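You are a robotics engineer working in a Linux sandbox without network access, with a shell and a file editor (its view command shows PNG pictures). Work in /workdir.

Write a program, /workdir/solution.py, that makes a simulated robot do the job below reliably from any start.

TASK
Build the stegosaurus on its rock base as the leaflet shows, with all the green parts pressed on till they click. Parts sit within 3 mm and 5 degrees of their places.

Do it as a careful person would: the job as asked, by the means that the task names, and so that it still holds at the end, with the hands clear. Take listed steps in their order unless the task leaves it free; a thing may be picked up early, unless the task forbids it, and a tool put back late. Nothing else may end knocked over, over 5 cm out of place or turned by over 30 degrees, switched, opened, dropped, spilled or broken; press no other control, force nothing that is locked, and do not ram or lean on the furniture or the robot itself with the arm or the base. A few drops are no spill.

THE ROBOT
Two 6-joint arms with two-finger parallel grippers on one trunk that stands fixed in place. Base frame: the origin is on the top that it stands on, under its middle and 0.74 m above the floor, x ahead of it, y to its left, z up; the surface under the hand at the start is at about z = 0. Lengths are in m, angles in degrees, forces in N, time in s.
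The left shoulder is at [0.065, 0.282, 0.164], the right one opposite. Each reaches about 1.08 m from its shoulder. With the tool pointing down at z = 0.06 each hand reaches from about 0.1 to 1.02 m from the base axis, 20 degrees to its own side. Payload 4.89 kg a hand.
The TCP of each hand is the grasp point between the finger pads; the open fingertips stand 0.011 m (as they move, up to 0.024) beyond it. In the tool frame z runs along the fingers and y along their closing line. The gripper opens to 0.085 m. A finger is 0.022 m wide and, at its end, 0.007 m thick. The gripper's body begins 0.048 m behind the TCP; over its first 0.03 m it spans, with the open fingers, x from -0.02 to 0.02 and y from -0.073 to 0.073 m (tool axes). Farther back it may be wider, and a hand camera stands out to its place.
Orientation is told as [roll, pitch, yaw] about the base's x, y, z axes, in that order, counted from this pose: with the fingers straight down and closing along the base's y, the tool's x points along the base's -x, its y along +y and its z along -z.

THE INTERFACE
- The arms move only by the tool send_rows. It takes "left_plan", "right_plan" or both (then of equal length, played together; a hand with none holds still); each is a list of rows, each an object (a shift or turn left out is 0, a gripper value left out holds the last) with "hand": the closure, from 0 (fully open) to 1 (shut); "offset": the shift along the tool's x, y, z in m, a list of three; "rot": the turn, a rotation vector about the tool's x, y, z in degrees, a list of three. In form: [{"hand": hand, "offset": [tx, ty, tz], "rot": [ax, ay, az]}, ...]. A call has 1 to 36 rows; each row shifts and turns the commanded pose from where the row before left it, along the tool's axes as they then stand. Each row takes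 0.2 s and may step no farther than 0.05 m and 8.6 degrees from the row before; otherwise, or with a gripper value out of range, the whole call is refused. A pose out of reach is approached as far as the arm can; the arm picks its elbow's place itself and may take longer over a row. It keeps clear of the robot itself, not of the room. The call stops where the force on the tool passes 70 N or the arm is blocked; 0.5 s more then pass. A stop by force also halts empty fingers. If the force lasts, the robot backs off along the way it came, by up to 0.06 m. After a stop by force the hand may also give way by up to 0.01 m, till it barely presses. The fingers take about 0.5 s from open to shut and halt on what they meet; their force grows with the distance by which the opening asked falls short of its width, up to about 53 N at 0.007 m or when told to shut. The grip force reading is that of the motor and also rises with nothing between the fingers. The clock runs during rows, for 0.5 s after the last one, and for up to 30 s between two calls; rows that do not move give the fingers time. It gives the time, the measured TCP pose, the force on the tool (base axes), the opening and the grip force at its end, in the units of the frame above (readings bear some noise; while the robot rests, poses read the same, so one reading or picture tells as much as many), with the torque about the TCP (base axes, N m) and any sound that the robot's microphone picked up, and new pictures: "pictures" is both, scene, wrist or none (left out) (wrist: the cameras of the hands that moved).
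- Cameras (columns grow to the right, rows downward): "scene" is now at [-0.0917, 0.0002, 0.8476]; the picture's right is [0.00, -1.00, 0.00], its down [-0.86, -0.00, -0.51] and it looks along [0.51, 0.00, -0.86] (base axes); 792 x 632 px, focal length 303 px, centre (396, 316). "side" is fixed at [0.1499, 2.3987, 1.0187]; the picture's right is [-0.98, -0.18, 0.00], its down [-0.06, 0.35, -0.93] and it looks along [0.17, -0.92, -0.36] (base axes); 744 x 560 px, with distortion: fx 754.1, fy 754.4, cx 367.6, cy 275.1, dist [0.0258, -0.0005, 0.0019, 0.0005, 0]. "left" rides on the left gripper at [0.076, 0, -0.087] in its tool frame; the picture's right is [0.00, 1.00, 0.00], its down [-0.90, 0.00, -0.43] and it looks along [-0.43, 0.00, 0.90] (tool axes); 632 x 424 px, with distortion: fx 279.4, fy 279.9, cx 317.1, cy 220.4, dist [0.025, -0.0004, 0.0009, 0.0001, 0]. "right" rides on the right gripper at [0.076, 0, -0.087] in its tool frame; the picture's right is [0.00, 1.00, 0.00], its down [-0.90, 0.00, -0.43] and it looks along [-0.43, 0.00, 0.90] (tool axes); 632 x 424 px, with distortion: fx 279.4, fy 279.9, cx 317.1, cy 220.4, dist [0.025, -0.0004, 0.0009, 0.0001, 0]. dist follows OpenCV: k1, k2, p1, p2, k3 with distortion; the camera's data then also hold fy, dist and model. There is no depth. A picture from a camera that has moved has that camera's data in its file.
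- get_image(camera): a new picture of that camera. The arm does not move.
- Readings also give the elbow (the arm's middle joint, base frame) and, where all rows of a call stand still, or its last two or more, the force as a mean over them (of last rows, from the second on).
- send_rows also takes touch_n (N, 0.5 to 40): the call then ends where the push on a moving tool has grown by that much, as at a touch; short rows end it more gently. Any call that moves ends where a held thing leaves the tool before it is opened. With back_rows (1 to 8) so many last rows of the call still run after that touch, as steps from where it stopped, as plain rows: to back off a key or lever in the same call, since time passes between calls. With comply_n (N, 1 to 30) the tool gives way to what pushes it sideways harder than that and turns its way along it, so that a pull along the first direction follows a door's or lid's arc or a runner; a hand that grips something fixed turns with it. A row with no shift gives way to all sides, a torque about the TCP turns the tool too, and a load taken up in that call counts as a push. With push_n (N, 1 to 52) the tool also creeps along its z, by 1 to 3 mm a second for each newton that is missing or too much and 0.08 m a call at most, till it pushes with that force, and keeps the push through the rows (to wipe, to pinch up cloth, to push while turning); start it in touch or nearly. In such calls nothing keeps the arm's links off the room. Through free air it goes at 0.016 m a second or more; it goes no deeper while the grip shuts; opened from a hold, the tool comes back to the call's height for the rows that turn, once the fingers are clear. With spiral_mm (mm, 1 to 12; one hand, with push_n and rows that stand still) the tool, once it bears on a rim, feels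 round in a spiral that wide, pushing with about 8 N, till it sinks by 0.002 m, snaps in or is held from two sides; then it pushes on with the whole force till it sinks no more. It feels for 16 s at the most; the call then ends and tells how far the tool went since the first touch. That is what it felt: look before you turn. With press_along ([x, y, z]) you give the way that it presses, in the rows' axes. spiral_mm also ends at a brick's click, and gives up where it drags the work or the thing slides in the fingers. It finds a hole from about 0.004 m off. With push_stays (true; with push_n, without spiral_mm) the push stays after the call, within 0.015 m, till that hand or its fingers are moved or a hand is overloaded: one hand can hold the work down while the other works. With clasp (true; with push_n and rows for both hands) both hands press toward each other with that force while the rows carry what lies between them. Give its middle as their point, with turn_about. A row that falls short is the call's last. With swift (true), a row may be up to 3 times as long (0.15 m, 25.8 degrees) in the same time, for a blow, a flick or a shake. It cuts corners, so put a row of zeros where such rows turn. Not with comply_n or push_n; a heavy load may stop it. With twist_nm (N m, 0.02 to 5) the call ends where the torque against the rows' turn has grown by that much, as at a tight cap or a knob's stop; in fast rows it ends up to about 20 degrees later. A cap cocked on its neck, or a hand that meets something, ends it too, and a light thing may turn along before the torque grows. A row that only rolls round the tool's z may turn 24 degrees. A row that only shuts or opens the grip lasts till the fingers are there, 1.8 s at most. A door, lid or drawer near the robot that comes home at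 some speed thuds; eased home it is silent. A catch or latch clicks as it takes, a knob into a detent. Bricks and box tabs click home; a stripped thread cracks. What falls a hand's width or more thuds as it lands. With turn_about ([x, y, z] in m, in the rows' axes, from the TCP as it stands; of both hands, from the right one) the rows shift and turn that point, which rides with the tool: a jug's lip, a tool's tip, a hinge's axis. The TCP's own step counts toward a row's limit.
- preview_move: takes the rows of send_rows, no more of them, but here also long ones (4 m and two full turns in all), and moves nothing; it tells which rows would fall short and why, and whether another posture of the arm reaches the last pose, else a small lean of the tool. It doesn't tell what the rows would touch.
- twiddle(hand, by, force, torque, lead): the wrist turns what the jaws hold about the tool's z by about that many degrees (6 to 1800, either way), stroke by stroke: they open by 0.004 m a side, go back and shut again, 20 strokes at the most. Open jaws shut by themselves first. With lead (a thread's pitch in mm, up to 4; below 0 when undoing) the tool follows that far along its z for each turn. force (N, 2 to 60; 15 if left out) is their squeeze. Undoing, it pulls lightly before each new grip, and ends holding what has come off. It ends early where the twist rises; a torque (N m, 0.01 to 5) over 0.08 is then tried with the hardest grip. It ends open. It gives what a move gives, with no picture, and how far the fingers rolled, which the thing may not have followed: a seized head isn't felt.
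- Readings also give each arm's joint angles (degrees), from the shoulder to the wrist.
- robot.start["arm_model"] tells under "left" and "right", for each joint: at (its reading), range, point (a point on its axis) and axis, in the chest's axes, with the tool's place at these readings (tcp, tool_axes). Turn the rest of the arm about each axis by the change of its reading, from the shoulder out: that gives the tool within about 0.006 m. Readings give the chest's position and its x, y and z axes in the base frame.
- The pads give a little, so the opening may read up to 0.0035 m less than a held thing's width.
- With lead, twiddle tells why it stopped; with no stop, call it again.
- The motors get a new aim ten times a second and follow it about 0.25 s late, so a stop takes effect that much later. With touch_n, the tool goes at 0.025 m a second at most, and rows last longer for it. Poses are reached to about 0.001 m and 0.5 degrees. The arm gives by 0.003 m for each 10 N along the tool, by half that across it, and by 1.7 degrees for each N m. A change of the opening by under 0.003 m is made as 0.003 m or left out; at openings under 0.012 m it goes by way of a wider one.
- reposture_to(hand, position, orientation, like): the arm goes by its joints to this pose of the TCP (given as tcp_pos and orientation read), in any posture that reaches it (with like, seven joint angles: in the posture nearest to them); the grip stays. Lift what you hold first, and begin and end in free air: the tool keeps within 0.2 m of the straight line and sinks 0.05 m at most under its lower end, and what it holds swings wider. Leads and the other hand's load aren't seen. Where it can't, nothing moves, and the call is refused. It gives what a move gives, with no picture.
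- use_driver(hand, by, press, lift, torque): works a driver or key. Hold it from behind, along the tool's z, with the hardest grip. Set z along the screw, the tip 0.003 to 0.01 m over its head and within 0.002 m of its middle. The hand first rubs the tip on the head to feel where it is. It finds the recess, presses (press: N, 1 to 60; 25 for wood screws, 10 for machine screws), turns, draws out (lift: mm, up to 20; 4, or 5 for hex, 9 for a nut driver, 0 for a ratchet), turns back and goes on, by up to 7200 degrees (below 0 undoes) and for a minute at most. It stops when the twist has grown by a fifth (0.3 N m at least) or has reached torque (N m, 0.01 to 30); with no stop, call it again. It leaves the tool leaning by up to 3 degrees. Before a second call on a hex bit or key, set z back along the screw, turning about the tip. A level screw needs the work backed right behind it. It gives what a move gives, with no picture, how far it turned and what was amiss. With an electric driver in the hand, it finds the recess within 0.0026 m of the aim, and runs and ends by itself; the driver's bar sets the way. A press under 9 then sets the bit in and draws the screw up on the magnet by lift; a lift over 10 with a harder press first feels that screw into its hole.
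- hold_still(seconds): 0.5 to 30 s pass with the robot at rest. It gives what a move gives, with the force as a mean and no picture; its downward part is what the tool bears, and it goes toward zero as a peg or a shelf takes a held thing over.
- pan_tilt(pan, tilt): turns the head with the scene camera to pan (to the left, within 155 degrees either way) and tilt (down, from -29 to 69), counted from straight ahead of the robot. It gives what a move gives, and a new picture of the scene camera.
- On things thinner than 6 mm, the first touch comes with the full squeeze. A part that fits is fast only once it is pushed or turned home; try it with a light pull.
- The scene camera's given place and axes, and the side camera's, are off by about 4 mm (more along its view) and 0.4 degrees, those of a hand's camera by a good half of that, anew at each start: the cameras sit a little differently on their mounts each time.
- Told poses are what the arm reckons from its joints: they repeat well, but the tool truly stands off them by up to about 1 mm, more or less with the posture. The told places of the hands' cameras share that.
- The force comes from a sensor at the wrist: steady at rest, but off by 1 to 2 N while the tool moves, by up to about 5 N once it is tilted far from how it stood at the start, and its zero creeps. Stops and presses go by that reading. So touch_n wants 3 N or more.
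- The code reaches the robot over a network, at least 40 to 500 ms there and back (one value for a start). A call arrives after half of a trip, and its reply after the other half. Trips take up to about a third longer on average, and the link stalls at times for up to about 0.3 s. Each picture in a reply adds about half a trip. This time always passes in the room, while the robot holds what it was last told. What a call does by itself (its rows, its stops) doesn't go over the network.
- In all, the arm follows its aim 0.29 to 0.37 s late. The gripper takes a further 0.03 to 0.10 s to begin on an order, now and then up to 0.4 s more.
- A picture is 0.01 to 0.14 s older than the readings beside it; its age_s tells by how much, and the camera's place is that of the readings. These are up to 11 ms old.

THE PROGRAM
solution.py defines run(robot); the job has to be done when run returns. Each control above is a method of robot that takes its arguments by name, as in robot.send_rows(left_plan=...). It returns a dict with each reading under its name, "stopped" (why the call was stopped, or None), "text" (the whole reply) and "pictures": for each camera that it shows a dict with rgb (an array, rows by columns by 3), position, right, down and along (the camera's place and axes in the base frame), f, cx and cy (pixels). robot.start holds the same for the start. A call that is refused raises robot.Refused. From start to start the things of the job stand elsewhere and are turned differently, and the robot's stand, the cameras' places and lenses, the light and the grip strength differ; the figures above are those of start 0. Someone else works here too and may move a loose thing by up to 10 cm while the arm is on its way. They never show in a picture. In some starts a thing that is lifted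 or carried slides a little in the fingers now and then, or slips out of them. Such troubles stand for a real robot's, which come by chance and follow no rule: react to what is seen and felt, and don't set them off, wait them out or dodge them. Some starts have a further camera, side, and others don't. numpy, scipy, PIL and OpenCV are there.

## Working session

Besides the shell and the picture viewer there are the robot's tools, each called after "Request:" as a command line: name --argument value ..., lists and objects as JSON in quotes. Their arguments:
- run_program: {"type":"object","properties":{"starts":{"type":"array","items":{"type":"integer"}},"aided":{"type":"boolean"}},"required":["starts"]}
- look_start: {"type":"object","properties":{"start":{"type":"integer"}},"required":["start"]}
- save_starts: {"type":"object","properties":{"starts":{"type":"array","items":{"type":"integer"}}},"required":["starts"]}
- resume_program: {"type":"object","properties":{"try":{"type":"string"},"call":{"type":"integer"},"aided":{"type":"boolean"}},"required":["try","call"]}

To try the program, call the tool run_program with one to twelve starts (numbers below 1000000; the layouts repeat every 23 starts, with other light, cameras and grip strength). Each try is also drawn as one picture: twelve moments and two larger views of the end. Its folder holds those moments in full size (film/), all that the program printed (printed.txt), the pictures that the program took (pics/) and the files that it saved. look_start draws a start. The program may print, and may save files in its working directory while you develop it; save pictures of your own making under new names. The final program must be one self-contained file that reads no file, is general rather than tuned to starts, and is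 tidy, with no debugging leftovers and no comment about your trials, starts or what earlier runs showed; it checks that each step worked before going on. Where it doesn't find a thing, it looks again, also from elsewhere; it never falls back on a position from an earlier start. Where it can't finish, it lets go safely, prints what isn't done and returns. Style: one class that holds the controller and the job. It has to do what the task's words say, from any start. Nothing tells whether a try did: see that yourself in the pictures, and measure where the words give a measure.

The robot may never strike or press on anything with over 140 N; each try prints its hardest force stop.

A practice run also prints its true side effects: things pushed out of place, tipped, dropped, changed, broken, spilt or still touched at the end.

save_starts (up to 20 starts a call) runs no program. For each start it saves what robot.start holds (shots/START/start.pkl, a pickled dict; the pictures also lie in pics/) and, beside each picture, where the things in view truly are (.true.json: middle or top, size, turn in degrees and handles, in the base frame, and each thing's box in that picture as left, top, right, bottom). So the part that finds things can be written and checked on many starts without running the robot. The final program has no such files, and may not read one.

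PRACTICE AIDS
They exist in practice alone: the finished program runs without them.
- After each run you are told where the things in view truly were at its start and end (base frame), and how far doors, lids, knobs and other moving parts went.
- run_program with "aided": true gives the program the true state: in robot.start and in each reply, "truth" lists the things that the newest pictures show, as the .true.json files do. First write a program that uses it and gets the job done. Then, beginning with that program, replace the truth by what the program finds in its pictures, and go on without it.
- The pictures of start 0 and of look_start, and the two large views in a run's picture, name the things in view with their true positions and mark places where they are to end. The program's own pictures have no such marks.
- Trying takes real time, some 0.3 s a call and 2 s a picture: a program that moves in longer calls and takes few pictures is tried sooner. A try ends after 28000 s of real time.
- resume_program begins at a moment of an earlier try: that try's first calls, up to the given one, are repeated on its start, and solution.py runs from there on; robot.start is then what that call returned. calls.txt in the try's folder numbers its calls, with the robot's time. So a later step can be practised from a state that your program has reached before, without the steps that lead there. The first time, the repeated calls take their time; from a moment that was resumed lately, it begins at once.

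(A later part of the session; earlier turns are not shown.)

```bash
cd /workdir; ls; ls dev; wc -l dev/*.py
```

```text
dev
pics
runs
shots
solution.py
start0
arm.py
ba.py
core.py
core_v1.py
core_v2.py
crop.py
exp.py
exp2.py
exp_drops.py
exp_trial.py
exp_whole.py
fit1.py
fit2.py
fit3.py
fit4.py
leaf.pkl
leaf.py
lib0.py
lib1.py
mk.sh
models.py
mont.py
off.py
show.py
show.sh
stat.py
state.pkl
stray.py
sv.py
tail.py
    47 dev/arm.py
   133 dev/ba.py
  1533 dev/core.py
   680 dev/core_v1.py
  1217 dev/core_v2.py
    12 dev/crop.py
    26 dev/exp.py
    10 dev/exp2.py
    26 dev/exp_drops.py
    50 dev/exp_trial.py
     7 dev/exp_whole.py
    49 dev/fit1.py
    11 dev/fit2.py
    39 dev/fit3.py
    19 dev/fit4.py
    37 dev/leaf.py
    38 dev/lib0.py
    30 dev/lib1.py
    94 dev/models.py
    16 dev/mont.py
    24 dev/off.py
    58 dev/show.py
    20 dev/stat.py
    94 dev/stray.py
    17 dev/sv.py
    50 dev/tail.py
  4337 total
```

```bash
cd /workdir; sed -n 1,420p dev/core.py
```

```text
"""Builds the stegosaurus kit on its rock base. Lengths are in mm and angles in degrees."""
from functools import lru_cache
from itertools import chain, islice, product
from types import SimpleNamespace as Record

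import cv2
import numpy as np
from numpy.linalg import inv, norm
from scipy.spatial import ConvexHull
from scipy.spatial.transform import Rotation


# ---------------------------------------------------------------- frames

def frame(x=0.0, y=0.0, z=0.0, roll=0.0, pitch=0.0, yaw=0.0):
    pose = np.eye(4)
    pose[:3, :3] = Rotation.from_euler("xyz", [roll, pitch, yaw], degrees=True).as_matrix()
    pose[:3, 3] = x, y, z
    return pose


def unframe(pose):
    return np.r_[pose[:3, 3], Rotation.from_matrix(pose[:3, :3]).as_euler("xyz", degrees=True)]


def apply(pose, points):
    return np.asarray(points, float) @ pose[:3, :3].T + pose[:3, 3]


def unit(vectors):
    return vectors / (norm(vectors, axis=-1, keepdims=True) + 1e-12)


def wrap(angle, period=360):
    return (angle + period / 2) % period - period / 2


def upright(pose):
    x, y, z, _, _, yaw = unframe(pose)
    return frame(x, y, z, yaw=yaw)


DOWN = np.diag([-1.0, 1.0, -1.0, 1.0])  # the tool's axes at orientation zero


# ---------------------------------------------------------------- the kit

def mirrored(*points):
    """The points (x, half width, z) on both sides of the middle plane."""
    return np.array([(x, side * y, z) for x, y, z in points for side in (1, -1)], float)


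def block(x, y, length, width, low, high):
    return mirrored(*[(end * length / 2, width / 2, z) for end in (1, -1) for z in (low, high)]) + (x, y, 0)


def slot(x, y, length, width, z, slope=0.0):
    return np.array([(x + a * length / 2, y + b * width / 2, z + a * slope * length / 2)
                     for a, b in ((1, 1), (1, -1), (-1, -1), (-1, 1))])


def level(outline, z):
    return np.c_[outline, np.full(len(outline), z)]


def faces(solids):
    """The bounding planes of convex solids, padded to one array."""
    sets = [np.unique(ConvexHull(solid).equations.round(6), axis=0) for solid in solids]
    most = max(map(len, sets))
    return np.array([np.vstack([planes] + [planes[:1]] * (most - len(planes))) for planes in sets])


def outside(planes, points):
    """How far the nearest of the points lies outside convex solids."""
    return (np.tensordot(points, planes[..., :3], (1, 2)) + planes[..., 3]).max(2).min()


def shape(solids, slots=(), colour=None, **facts):
    """A thing made of convex solids, with sample points along its edges and round its slots."""
    corners = np.vstack(solids)
    edges = [(a, b, True) for rim in slots for a, b in zip(rim, np.roll(rim, 1, axis=0))]
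    for solid in solids:
        hull = ConvexHull(solid)
        for face, (triangle, neighbours) in enumerate(zip(hull.simplices, hull.neighbors)):
            for k, other in enumerate(neighbours):
                if other > face and hull.equations[face, :3] @ hull.equations[other, :3] < 0.9995:
                    edges.append((solid[triangle[k - 1]], solid[triangle[k - 2]], False))
    samples = {}
    for a, b, is_rim in edges:
        length = norm(b - a)
        count = int(max(1, (length - 1.6) / (0.9 + length / 60)))
        margin = min(0.8 / length, 0.4)
        for t in margin + (1 - 2 * margin) * (np.arange(count) + 0.5) / count:
            point = a + t * (b - a)
            samples[tuple(point.round(2))] = (*point, *unit(b - a), is_rim)
    samples = np.array(list(samples.values()))
    middle = (corners.min(0) + corners.max(0)) / 2
    return Record(solids=solids, corners=corners, planes=faces(solids), points=samples[:, :3],
                  along=samples[:, 3:6], rim=samples[:, 6] > 0, middle=middle, colour=colour,
                  radius=norm(corners - middle, axis=1).max(), **facts)


def gap_between(one, pose, other, other_pose):
    """The gap between two shapes; below zero where they meet."""
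    into = inv(pose) @ other_pose
    return min(outside(one.planes, apply(into, np.vstack([other.corners, other.points[::5]]))),
               outside(other.planes, apply(inv(into), np.vstack([one.corners, one.points[::5]]))))


def leg(*sections):
    rings = [mirrored(*[(end * x, y, z) for end in (1, -1) for x, y in ((a, b / 2), (0.55 * a, b))])
             for a, b, z in sections]
    circle = np.array([(np.cos(a), np.sin(a)) for a in np.radians(np.arange(0, 360, 30))])
    pin = np.vstack([level(3.1 * circle, 35.9), level(3.1 * circle, 42), level(2.1 * circle, 43)])
    return shape([np.vstack(pair) for pair in zip(rings, rings[1:])] + [pin], colour="green", period=180,
                 grip=Record(x=0, tip=21, turn=90, width=2 * sections[3][0]))


def plate(colour, tab, half, waist, height):
    blade = mirrored(*[(end * x, y, z) for end in (1, -1)
                       for x, y, z in ((tab, 2.5, 10.4), (half, 2.5, waist), (1.5, 1.5, height))])
    return shape([blade, block(0, 0, 2 * tab, 5, 0, 10.41)], colour=colour, period=180,
                 grip=Record(x=0, tip=14, turn=180, width=5))


def spike():
    prong = np.array([(side * x, y, z) for side in (1, -1) for x, y, z in (
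        (2.5, -2, 10), (2.5, 4, 10), (2.5, 4.7, 20.7), (2.5, 10.7, 20.7), (1, 15, 36.4), (1, 17, 36.4))])
    return shape([block(0, 0, 5, 8, 0, 10.01), prong, prong * (1, -1, 1)], colour="ivory", period=180,
                 grip=Record(x=0, tip=13, turn=90, width=5))


BOARD = frame(roll=-30.5)  # the leaflet leans back on its stand
ROCK = np.array([(-97.8, 27.9), (-46.6, 54), (65.1, 52.2), (104.2, 23.3),
                 (100.5, -32.5), (55.8, -57.7), (-79.1, -55.9), (-102.5, -18.7)])
KIT = {
    "base": shape(
        [np.vstack([level(ROCK, 14), level(1.08 * ROCK, 6), level(1.08 * ROCK, 0)])]
        + [block(x, side * y, length, 6, 13, 20) for x, y, length in ((-45, 13.5, 8), (45, 19, 14))
           for side in (1, -1)],
        [slot(0, -46, 44.5, 5.5, 14)], outline=level(ROCK, 14), period=360),
    "rack": shape([block(0, 0, 270, 100, 0, 10.2)], outline=slot(0, 0, 270, 100, 10.2), period=180),
    "leaflet": shape([apply(BOARD, block(0, 1.5, 420, 3, 0, 297))],
                     outline=apply(BOARD, [(-210, 0, 0), (210, 0, 0), (210, 0, 297), (-210, 0, 297)]), period=360),
    "thin leg": leg((11, 8.5, 0), (11, 8.5, 10), (9, 7.5, 16), (11, 8.5, 29), (9, 8.5, 36)),
    "thick leg": leg((13, 10, 0), (13, 10, 10), (11, 9, 16), (17, 10, 29), (15, 10, 36)),
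    "belly": shape(
        [mirrored((-86, 15, 24), (-50, 22, 24), (0, 27, 24), (50, 24, 24), (86, 16, 24), (-86, 14, 15),
                  (86, 16, 15), (-52, 25.5, 11), (55, 29, 12), (-66, 12, 0), (-53, 22, 0), (54, 27.7, 0),
                  (68, 15, 0))]
        + [block(x, 0, length, 12, 23, 30) for x, length in ((-71, 8), (0, 30), (71, 14))],
        colour="cream", period=360, grip=Record(x=0, tip=8, turn=0, width=56)),
    "back": shape(
        [mirrored(*[(end * x, y, z) for end in (1, -1) for x, y, z in (
            (55, 20, 0), (55, 18, 12), (55, 7, 27), (20, 26, 0), (22, 24, 17), (18, 7, 37))])],
        [slot(-38, 0, 13.5, 5.5, 31.6, 0.27), slot(0, 0, 16.5, 5.5, 37), slot(38, 0, 13.5, 5.5, 31.6, -0.27)],
        colour="green", period=180, grip=Record(x=0, tip=3, turn=0, width=51)),
    "neck": shape(
        [mirrored((14.5, 19, 0), (14.5, 18, 12), (14.5, 7, 27), (-62, 11, 0), (-62, 11, 10), (-62, 6, 17)),
         block(-72.4, 0, 22.8, 18, 0, 4.7), block(-73, 0, 6, 9, 4, 11)],
        [slot(-40, 0, 8.5, 5.5, 19.9, 0.13), slot(-12, 0, 10.5, 5.5, 23.5, 0.13)],
        colour="green", period=360, grip=Record(x=-9, tip=3, turn=0, width=35)),
    "tail": shape(
        [mirrored((-14.5, 19, 0), (-14.5, 18, 12), (-14.5, 7, 27), (112.2, 9.8, 0), (112.2, 9.9, 7),
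                  (112.2, 6.8, 15.5), (142, 3, 0), (142, 3, 4), (142, 2, 7))],
        [slot(x, 0, length, width, 25.7 - 0.091 * x, -0.091)
         for x, length, width in ((16, 10.5, 5.5), (46, 8.5, 5.5), (76, 5.5, 8.5), (104, 5.5, 8.5))],
        colour="green", period=360, grip=Record(x=9, tip=3, turn=180, width=35)),
    "head": shape(
        [mirrored((-34, 5, 0), (-37, 4, 5), (-32, 4, 11), (-12, 12, 0), (-11, 12.2, 12), (-12, 6, 20),
                  (9.5, 11, 0), (9.5, 11, 12), (6, 6, 20))],
        colour="green", period=360, grip=Record(x=-5, tip=3, turn=0, width=24)),
    "red plate": plate("red", 8, 18, 26.4, 48.4),
    "orange plate": plate("orange", 6.5, 15, 23.4, 41.4),
    "yellow plate": plate("yellow", 5, 12, 20.4, 34.4),
    "pink plate": plate("pink", 4, 9.5, 18.3, 29.3),
    "spike": spike(),
    "plaque": shape([block(0, 0, 44, 5, 0, 8.31), block(0, 0, 52, 5, 8.3, 24.2)], colour="black", period=180,
                    grip=Record(x=0, tip=11, turn=0, width=5)),
}
RACK_SLOTS = [frame(x, y, 4.4) for x in (-100, -50, 0, 50, 100) for y in (30, -30)]

# Hue (the angle of log red/green and log blue/green), its tolerance, and the least strength.
COLOURS = {"green": (-138, 25, 0.2), "cream": (-75, 15, 0.13), "red": (2, 10, 0.3),
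           "orange": (-36, 18, 0.3), "yellow": (-78, 15, 0.35), "pink": (24, 12, 0.18)}


# ---------------------------------------------------------------- the hand

STROKE = 85.0


def reach(opening):
    """How far the fingertips stand beyond the TCP."""
    return np.interp(opening, [0, 8, 17, 34, 42, 51, 68, 85], [24, 24.3, 24.1, 23.3, 22, 20.7, 16.8, 10.8])


CAMERA = block(70, 0, 60, 60, -120, -68)


def gripper(opening):
    """Convex solids that enclose the gripper, in the tool's frame."""
    tip, pad = reach(opening), opening / 2
    finger = [block(0, pad + 3.7, 23.6, 8.5, tip - 39, tip + 0.8),
              np.vstack([block(0, pad + 7, 16, 4, tip - 9, tip - 8), block(0, pad + 18, 20, 28, tip - 50, tip - 46)]),
              np.vstack([block(0, pad + 12, 30, 28, tip - 56, tip - 38), block(0, 22, 42, 40, -90, -70),
                         block(0, pad + 28, 30, 16, tip - 62, tip - 48)])]
    return finger + [solid * (1, -1, 1) for solid in finger] + [block(0, 0, 80, 80, -140, -62)]


@lru_cache(maxsize=None)
def hand_shape(opening):
    return shape(gripper(opening) + [CAMERA])


def arm_spheres(start, hand, goal):
    """Spheres (x, y, z, radius) that cover an arm with its tool at a pose."""
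    model, chest = start["arm_model"][hand], 1000 * np.array(start["chest position"])
    joints = [(1000 * np.array(point) + chest, np.array(axis))
              for point, axis in zip(model["point"], model["axis"]) if any(axis)]
    rest = frame(*1000 * np.array(model["tcp"]) + chest)
    rest[:3, :3] = np.transpose(model["tool_axes"])
    angles = np.zeros(len(joints))
    for _ in range(40):
        link, points, axes = np.eye(4), [], []
        for (point, axis), angle in zip(joints, angles):
            points.append(apply(link, point))
            axes.append(link[:3, :3] @ axis)
            turn = np.eye(4)
            turn[:3, :3] = Rotation.from_rotvec(axis * angle).as_matrix()
            link = link @ frame(*point) @ turn @ frame(*-point)
        tool, points, axes = link @ rest, np.array(points), np.array(axes)
        error = np.r_[(goal - tool)[:3, 3], 300 * Rotation.from_matrix((goal @ inv(tool))[:3, :3]).as_rotvec()]
        if norm(error) < 1:
            break
        jacobian = np.c_[np.cross(axes, tool[:3, 3] - points), 300 * axes]
        change = np.linalg.solve(jacobian @ jacobian.T + 100 * np.eye(len(joints)), jacobian @ error)
        angles += change * min(1, 0.4 / abs(change).max())
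    elbow = points[2] + axes[1] * ((points[1] - points[2]) @ axes[1])
    links = [(points[0], points[1], 62), (points[1], elbow, 50), (points[2], points[3], 45),
             (points[3], points[4], 45), (points[4], points[5], 45), (points[5], apply(tool, (0, 0, -60)), 45),
             (apply(tool, (0, 0, -95)), apply(tool, (70, 0, -95)), 38)]
    return np.vstack([np.linspace([*a, radius], [*b, radius], 15) for a, b, radius in links])


def head_grip(lean):
    """The tool's pose, relative to the head, for holding the model by it."""
    return frame(-5, 0, 7, pitch=-lean) @ frame(z=16) @ DOWN


def leaflet_gap(pose, spheres):
    local = apply(inv(pose @ BOARD), spheres[:, :3])
    return (norm(local - local.clip([-210, 0, 0], [210, 3, 297]), axis=1) - spheres[:, 3]).min()


# ---------------------------------------------------------------- pictures

def camera_pose(picture):
    left, _, right = np.linalg.svd(np.c_[picture["right"], picture["down"], picture["along"]])
    pose = np.eye(4)
    pose[:3, :3], pose[:3, 3] = left @ right, 1000 * np.asarray(picture["position"])
    return pose


def project(view, points):
    """Pixels of points in the camera's frame."""
    x, y = points[..., 0] / points[..., 2], points[..., 1] / points[..., 2]
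    k1, k2, p1, p2 = view.dist[:4]
    r = np.minimum(x * x + y * y, 4)
    gain = 1 + k1 * r + k2 * r * r
    bent = np.stack([x * gain + 2 * p1 * x * y + p2 * (r + 2 * x * x),
                     y * gain + 2 * p2 * x * y + p1 * (r + 2 * y * y)], -1)
    return bent * view.focal + view.centre


def pixels(view, points):
    return project(view, apply(inv(view.camera), points))


def point_at(view, pixel, z):
    """The point at height z that a pixel shows."""
    ray = np.r_[(pixel - view.centre) / view.focal, 1]
    for _ in range(4):
        ray[:2] += (pixel - project(view, ray)) / view.focal
    ray, eye = view.camera[:3, :3] @ ray, view.camera[:3, 3]
    return eye + ray * (z - eye[2]) / ray[2]


def sample(image, where):
    return cv2.remap(image, where.astype(np.float32), None, cv2.INTER_CUBIC)


def cast(planes, eye, rays):
    """The distance along each ray to the nearest solid, and the normal of the face that it meets."""
    slant = np.tensordot(rays, planes[..., :3], (1, 2))
    t = -(planes[..., :3] @ eye + planes[..., 3]) / np.where(abs(slant) < 1e-12, 1e-12, slant)
    entries = np.where(slant < 0, t, -np.inf)
    enter, leave = entries.max(2), np.where(slant >= 0, t, np.inf).min(2)
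    enter = np.where((enter < leave) & (enter > 0), enter, np.inf)
    each, solid = np.arange(len(rays)), enter.argmin(1)
    return enter[each, solid], planes[solid, entries[each, solid].argmax(1), :3]


def visible_edges(view, kind, pose, blockers):
    """Which of a thing's edge samples show as clean edges in a view, and which of those are outlines."""
    model = KIT[kind]
    local = apply(inv(view.camera) @ pose, model.points)
    at = project(view, local)
    size = np.array(view.image.shape[1::-1])
    index = np.flatnonzero((local[:, 2] > 20) & (at > 8).all(1) & (at < size - 8).all(1))
    eye = apply(inv(pose), view.camera[:3, 3])
    rays, distance = unit(model.points[index] - eye), norm(model.points[index] - eye, axis=1)
    across = np.cross(rays, model.along[index])
    good, across = norm(across, axis=1) > 0.3, unit(across)
    (depth_a, normal_a), (depth_b, normal_b) = (cast(model.planes, eye, rays + s * 2e-4 * across) for s in (1, -1))
    near, far = np.minimum(depth_a, depth_b), np.maximum(depth_a, depth_b)
    outline = np.isinf(far)
    good &= abs(near - distance) < np.where(outline, 1.5, 0.5)
    good &= (far > near + 1) | ((normal_a * normal_b).sum(1) < 0.95) | model.rim[index]
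    for side, depth, normal in ((1, depth_a, normal_a), (-1, depth_b, normal_b)):
        depth_beside, normal_beside = cast(model.planes, eye, rays + side * 0.007 * across)
        good &= (np.isinf(depth) == np.isinf(depth_beside)) & (outline | ((normal * normal_beside).sum(1) > 0.8))
    for planes, place in blockers:
        into = inv(place) @ pose
        for side in (1, -1):
            beside = (rays[good] + side * 0.008 * across[good]) @ into[:3, :3].T
            good[good] = cast(planes, apply(into, eye), beside)[0] > distance[good] - 1
    return index[good], (outline | model.rim[index])[good]


def find_edges(view, at, along, radius):
    """The colour edge across each expected one: its place, its normal and a weight."""
    normal = along @ [[0, 1], [-1, 0]]
    steps = np.arange(-radius - 1, radius + 1.01, 0.25)
    line = at[:, None] + normal[:, None] * steps[:, None]
    profile = sum(sample(view.image, line + k * along[:, None]) for k in (-1, 0, 1)) / 3
    slope, steps = norm(profile[:, 4:] - profile[:, :-4], axis=2), steps[2:-2]
    peak = (slope[:, 1:-1] >= slope[:, :-2]) & (slope[:, 1:-1] > slope[:, 2:])
    merit = peak * np.sqrt(slope[:, 1:-1]) * np.exp(-(steps[1:-1] / radius) ** 2)
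    best, each = merit.argmax(1) + 1, np.arange(len(at))
    before, top, after = (slope[each, best + k] for k in (-1, 0, 1))
    offset = steps[best] + np.clip(0.125 * (before - after) / np.minimum(before - 2 * top + after, -1e-6), -0.2, 0.2)
    return at + normal * offset[:, None], normal, np.clip((top - 2.5) / 12, 0, 1) * (merit.max(1) > 0)


def colour_mask(view, colour):
    red, green, blue = np.moveaxis(np.log(view.image / view.grey + 0.1), 2, 0)
    strength = np.hypot(red - green, blue - green)
    if colour == "ivory":
        around = cv2.morphologyEx(green, cv2.MORPH_OPEN, np.ones((19, 19), np.uint8))
        mask = (strength < 0.16) & (green > around + 0.1) & (green > 0.05)
    elif colour == "black":
        mask = (strength < 0.16) & (green < -0.4)
    else:
        hue, tolerance, least = COLOURS[colour]
        mask = (abs(wrap(np.degrees(np.arctan2(blue - green, red - green)) - hue)) < tolerance) & (strength > least)
    return mask.astype(np.uint8)


def silhouette(view, solids, pose, corner=(0, 0), size=None):
    mask = np.zeros(size or view.image.shape[:2], np.uint8)
    for solid in solids:
        outline = cv2.convexHull(((pixels(view, apply(pose, solid)) - corner) * 16).astype(np.int32))
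        cv2.fillConvexPoly(mask, outline, 255, cv2.LINE_8, 4)
    return mask > 0


def match_blob(view, blob, corner, kind):
    """The pose of a standing part whose silhouette covers a blob best, and their overlap."""
    model = KIT[kind]
    centre = np.argwhere(blob).mean(0)[::-1] + corner
    aim = point_at(view, centre, model.middle[2])

    def attempt(yaw):
        pose = frame(*aim, yaw=yaw) @ frame(*-model.middle)
        drawn = silhouette(view, model.solids, pose, corner, blob.shape)
        if drawn.any():
            seen = point_at(view, np.argwhere(drawn).mean(0)[::-1] + corner, model.middle[2])
            pose[:2, 3] += (aim - seen)[:2]
            drawn = silhouette(view, model.solids, pose, corner, blob.shape)
        return (drawn & blob).sum() / (drawn | blob).sum(), yaw, pose, drawn.sum()

    if not 0.5 < attempt(0)[3] / blob.sum() < 2.2:
        return None, 0.0
    coarse = max((attempt(yaw) for yaw in range(0, model.period, 12)), key=lambda result: result[0])
    best = max((attempt(coarse[1] + turn) for turn in range(-8, 9, 2)), key=lambda result: result[0])
    return best[2], best[0]


def standing_parts(view):
    """(kind, pose, overlap) of the green parts and the belly that a view shows standing on the table."""
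    found = []
    for colour in ("green", "cream"):
        mask = cv2.morphologyEx(colour_mask(view, colour), cv2.MORPH_OPEN, np.ones((3, 3), np.uint8))
        for contour in cv2.findContours(mask, cv2.RETR_EXTERNAL, cv2.CHAIN_APPROX_NONE)[0]:
            x, y, width, height = cv2.boundingRect(contour)
            if cv2.contourArea(contour) < 40 or min(x, y) < 2 or x + width > mask.shape[1] - 2:
                continue
            margin = max(width, height) // 2
            corner = np.array([x - margin, y - margin])
            blob = np.zeros((height + 2 * margin, width + 2 * margin), np.uint8)
            blob = cv2.drawContours(blob, [contour - corner], 0, 1, -1) > 0
            matches = [(kind, *match_blob(view, blob, corner, kind))
                       for kind in KIT if KIT[kind].colour == colour]
            best = max(matches, key=lambda match: match[2])
            if best[2] > 0.68:
                found.append(best)
    return found


def find_outline(views, kind, xs, ys, yaws):
    """The pose on a grid at which a large thing's outline lies best on the pictures' edges."""
    outline = KIT[kind].outline
    spans = [(a, b, int(norm(b - a) / 30) + 3) for a, b in zip(outline, np.roll(outline, 1, axis=0))]
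    points = np.array([a + (b - a) * (k + 0.5) / count for a, b, count in spans for k in range(count)])
    along = np.array([unit(b - a) for a, b, count in spans for _ in range(count)])
    grid = np.stack(np.meshgrid(xs, ys, [0]), -1).reshape(-1, 1, 3)
    scores = np.zeros((len(yaws), len(grid)))
    for view in views:
        image = np.log(cv2.GaussianBlur(view.image, (0, 0), 1.0) + 15)
```

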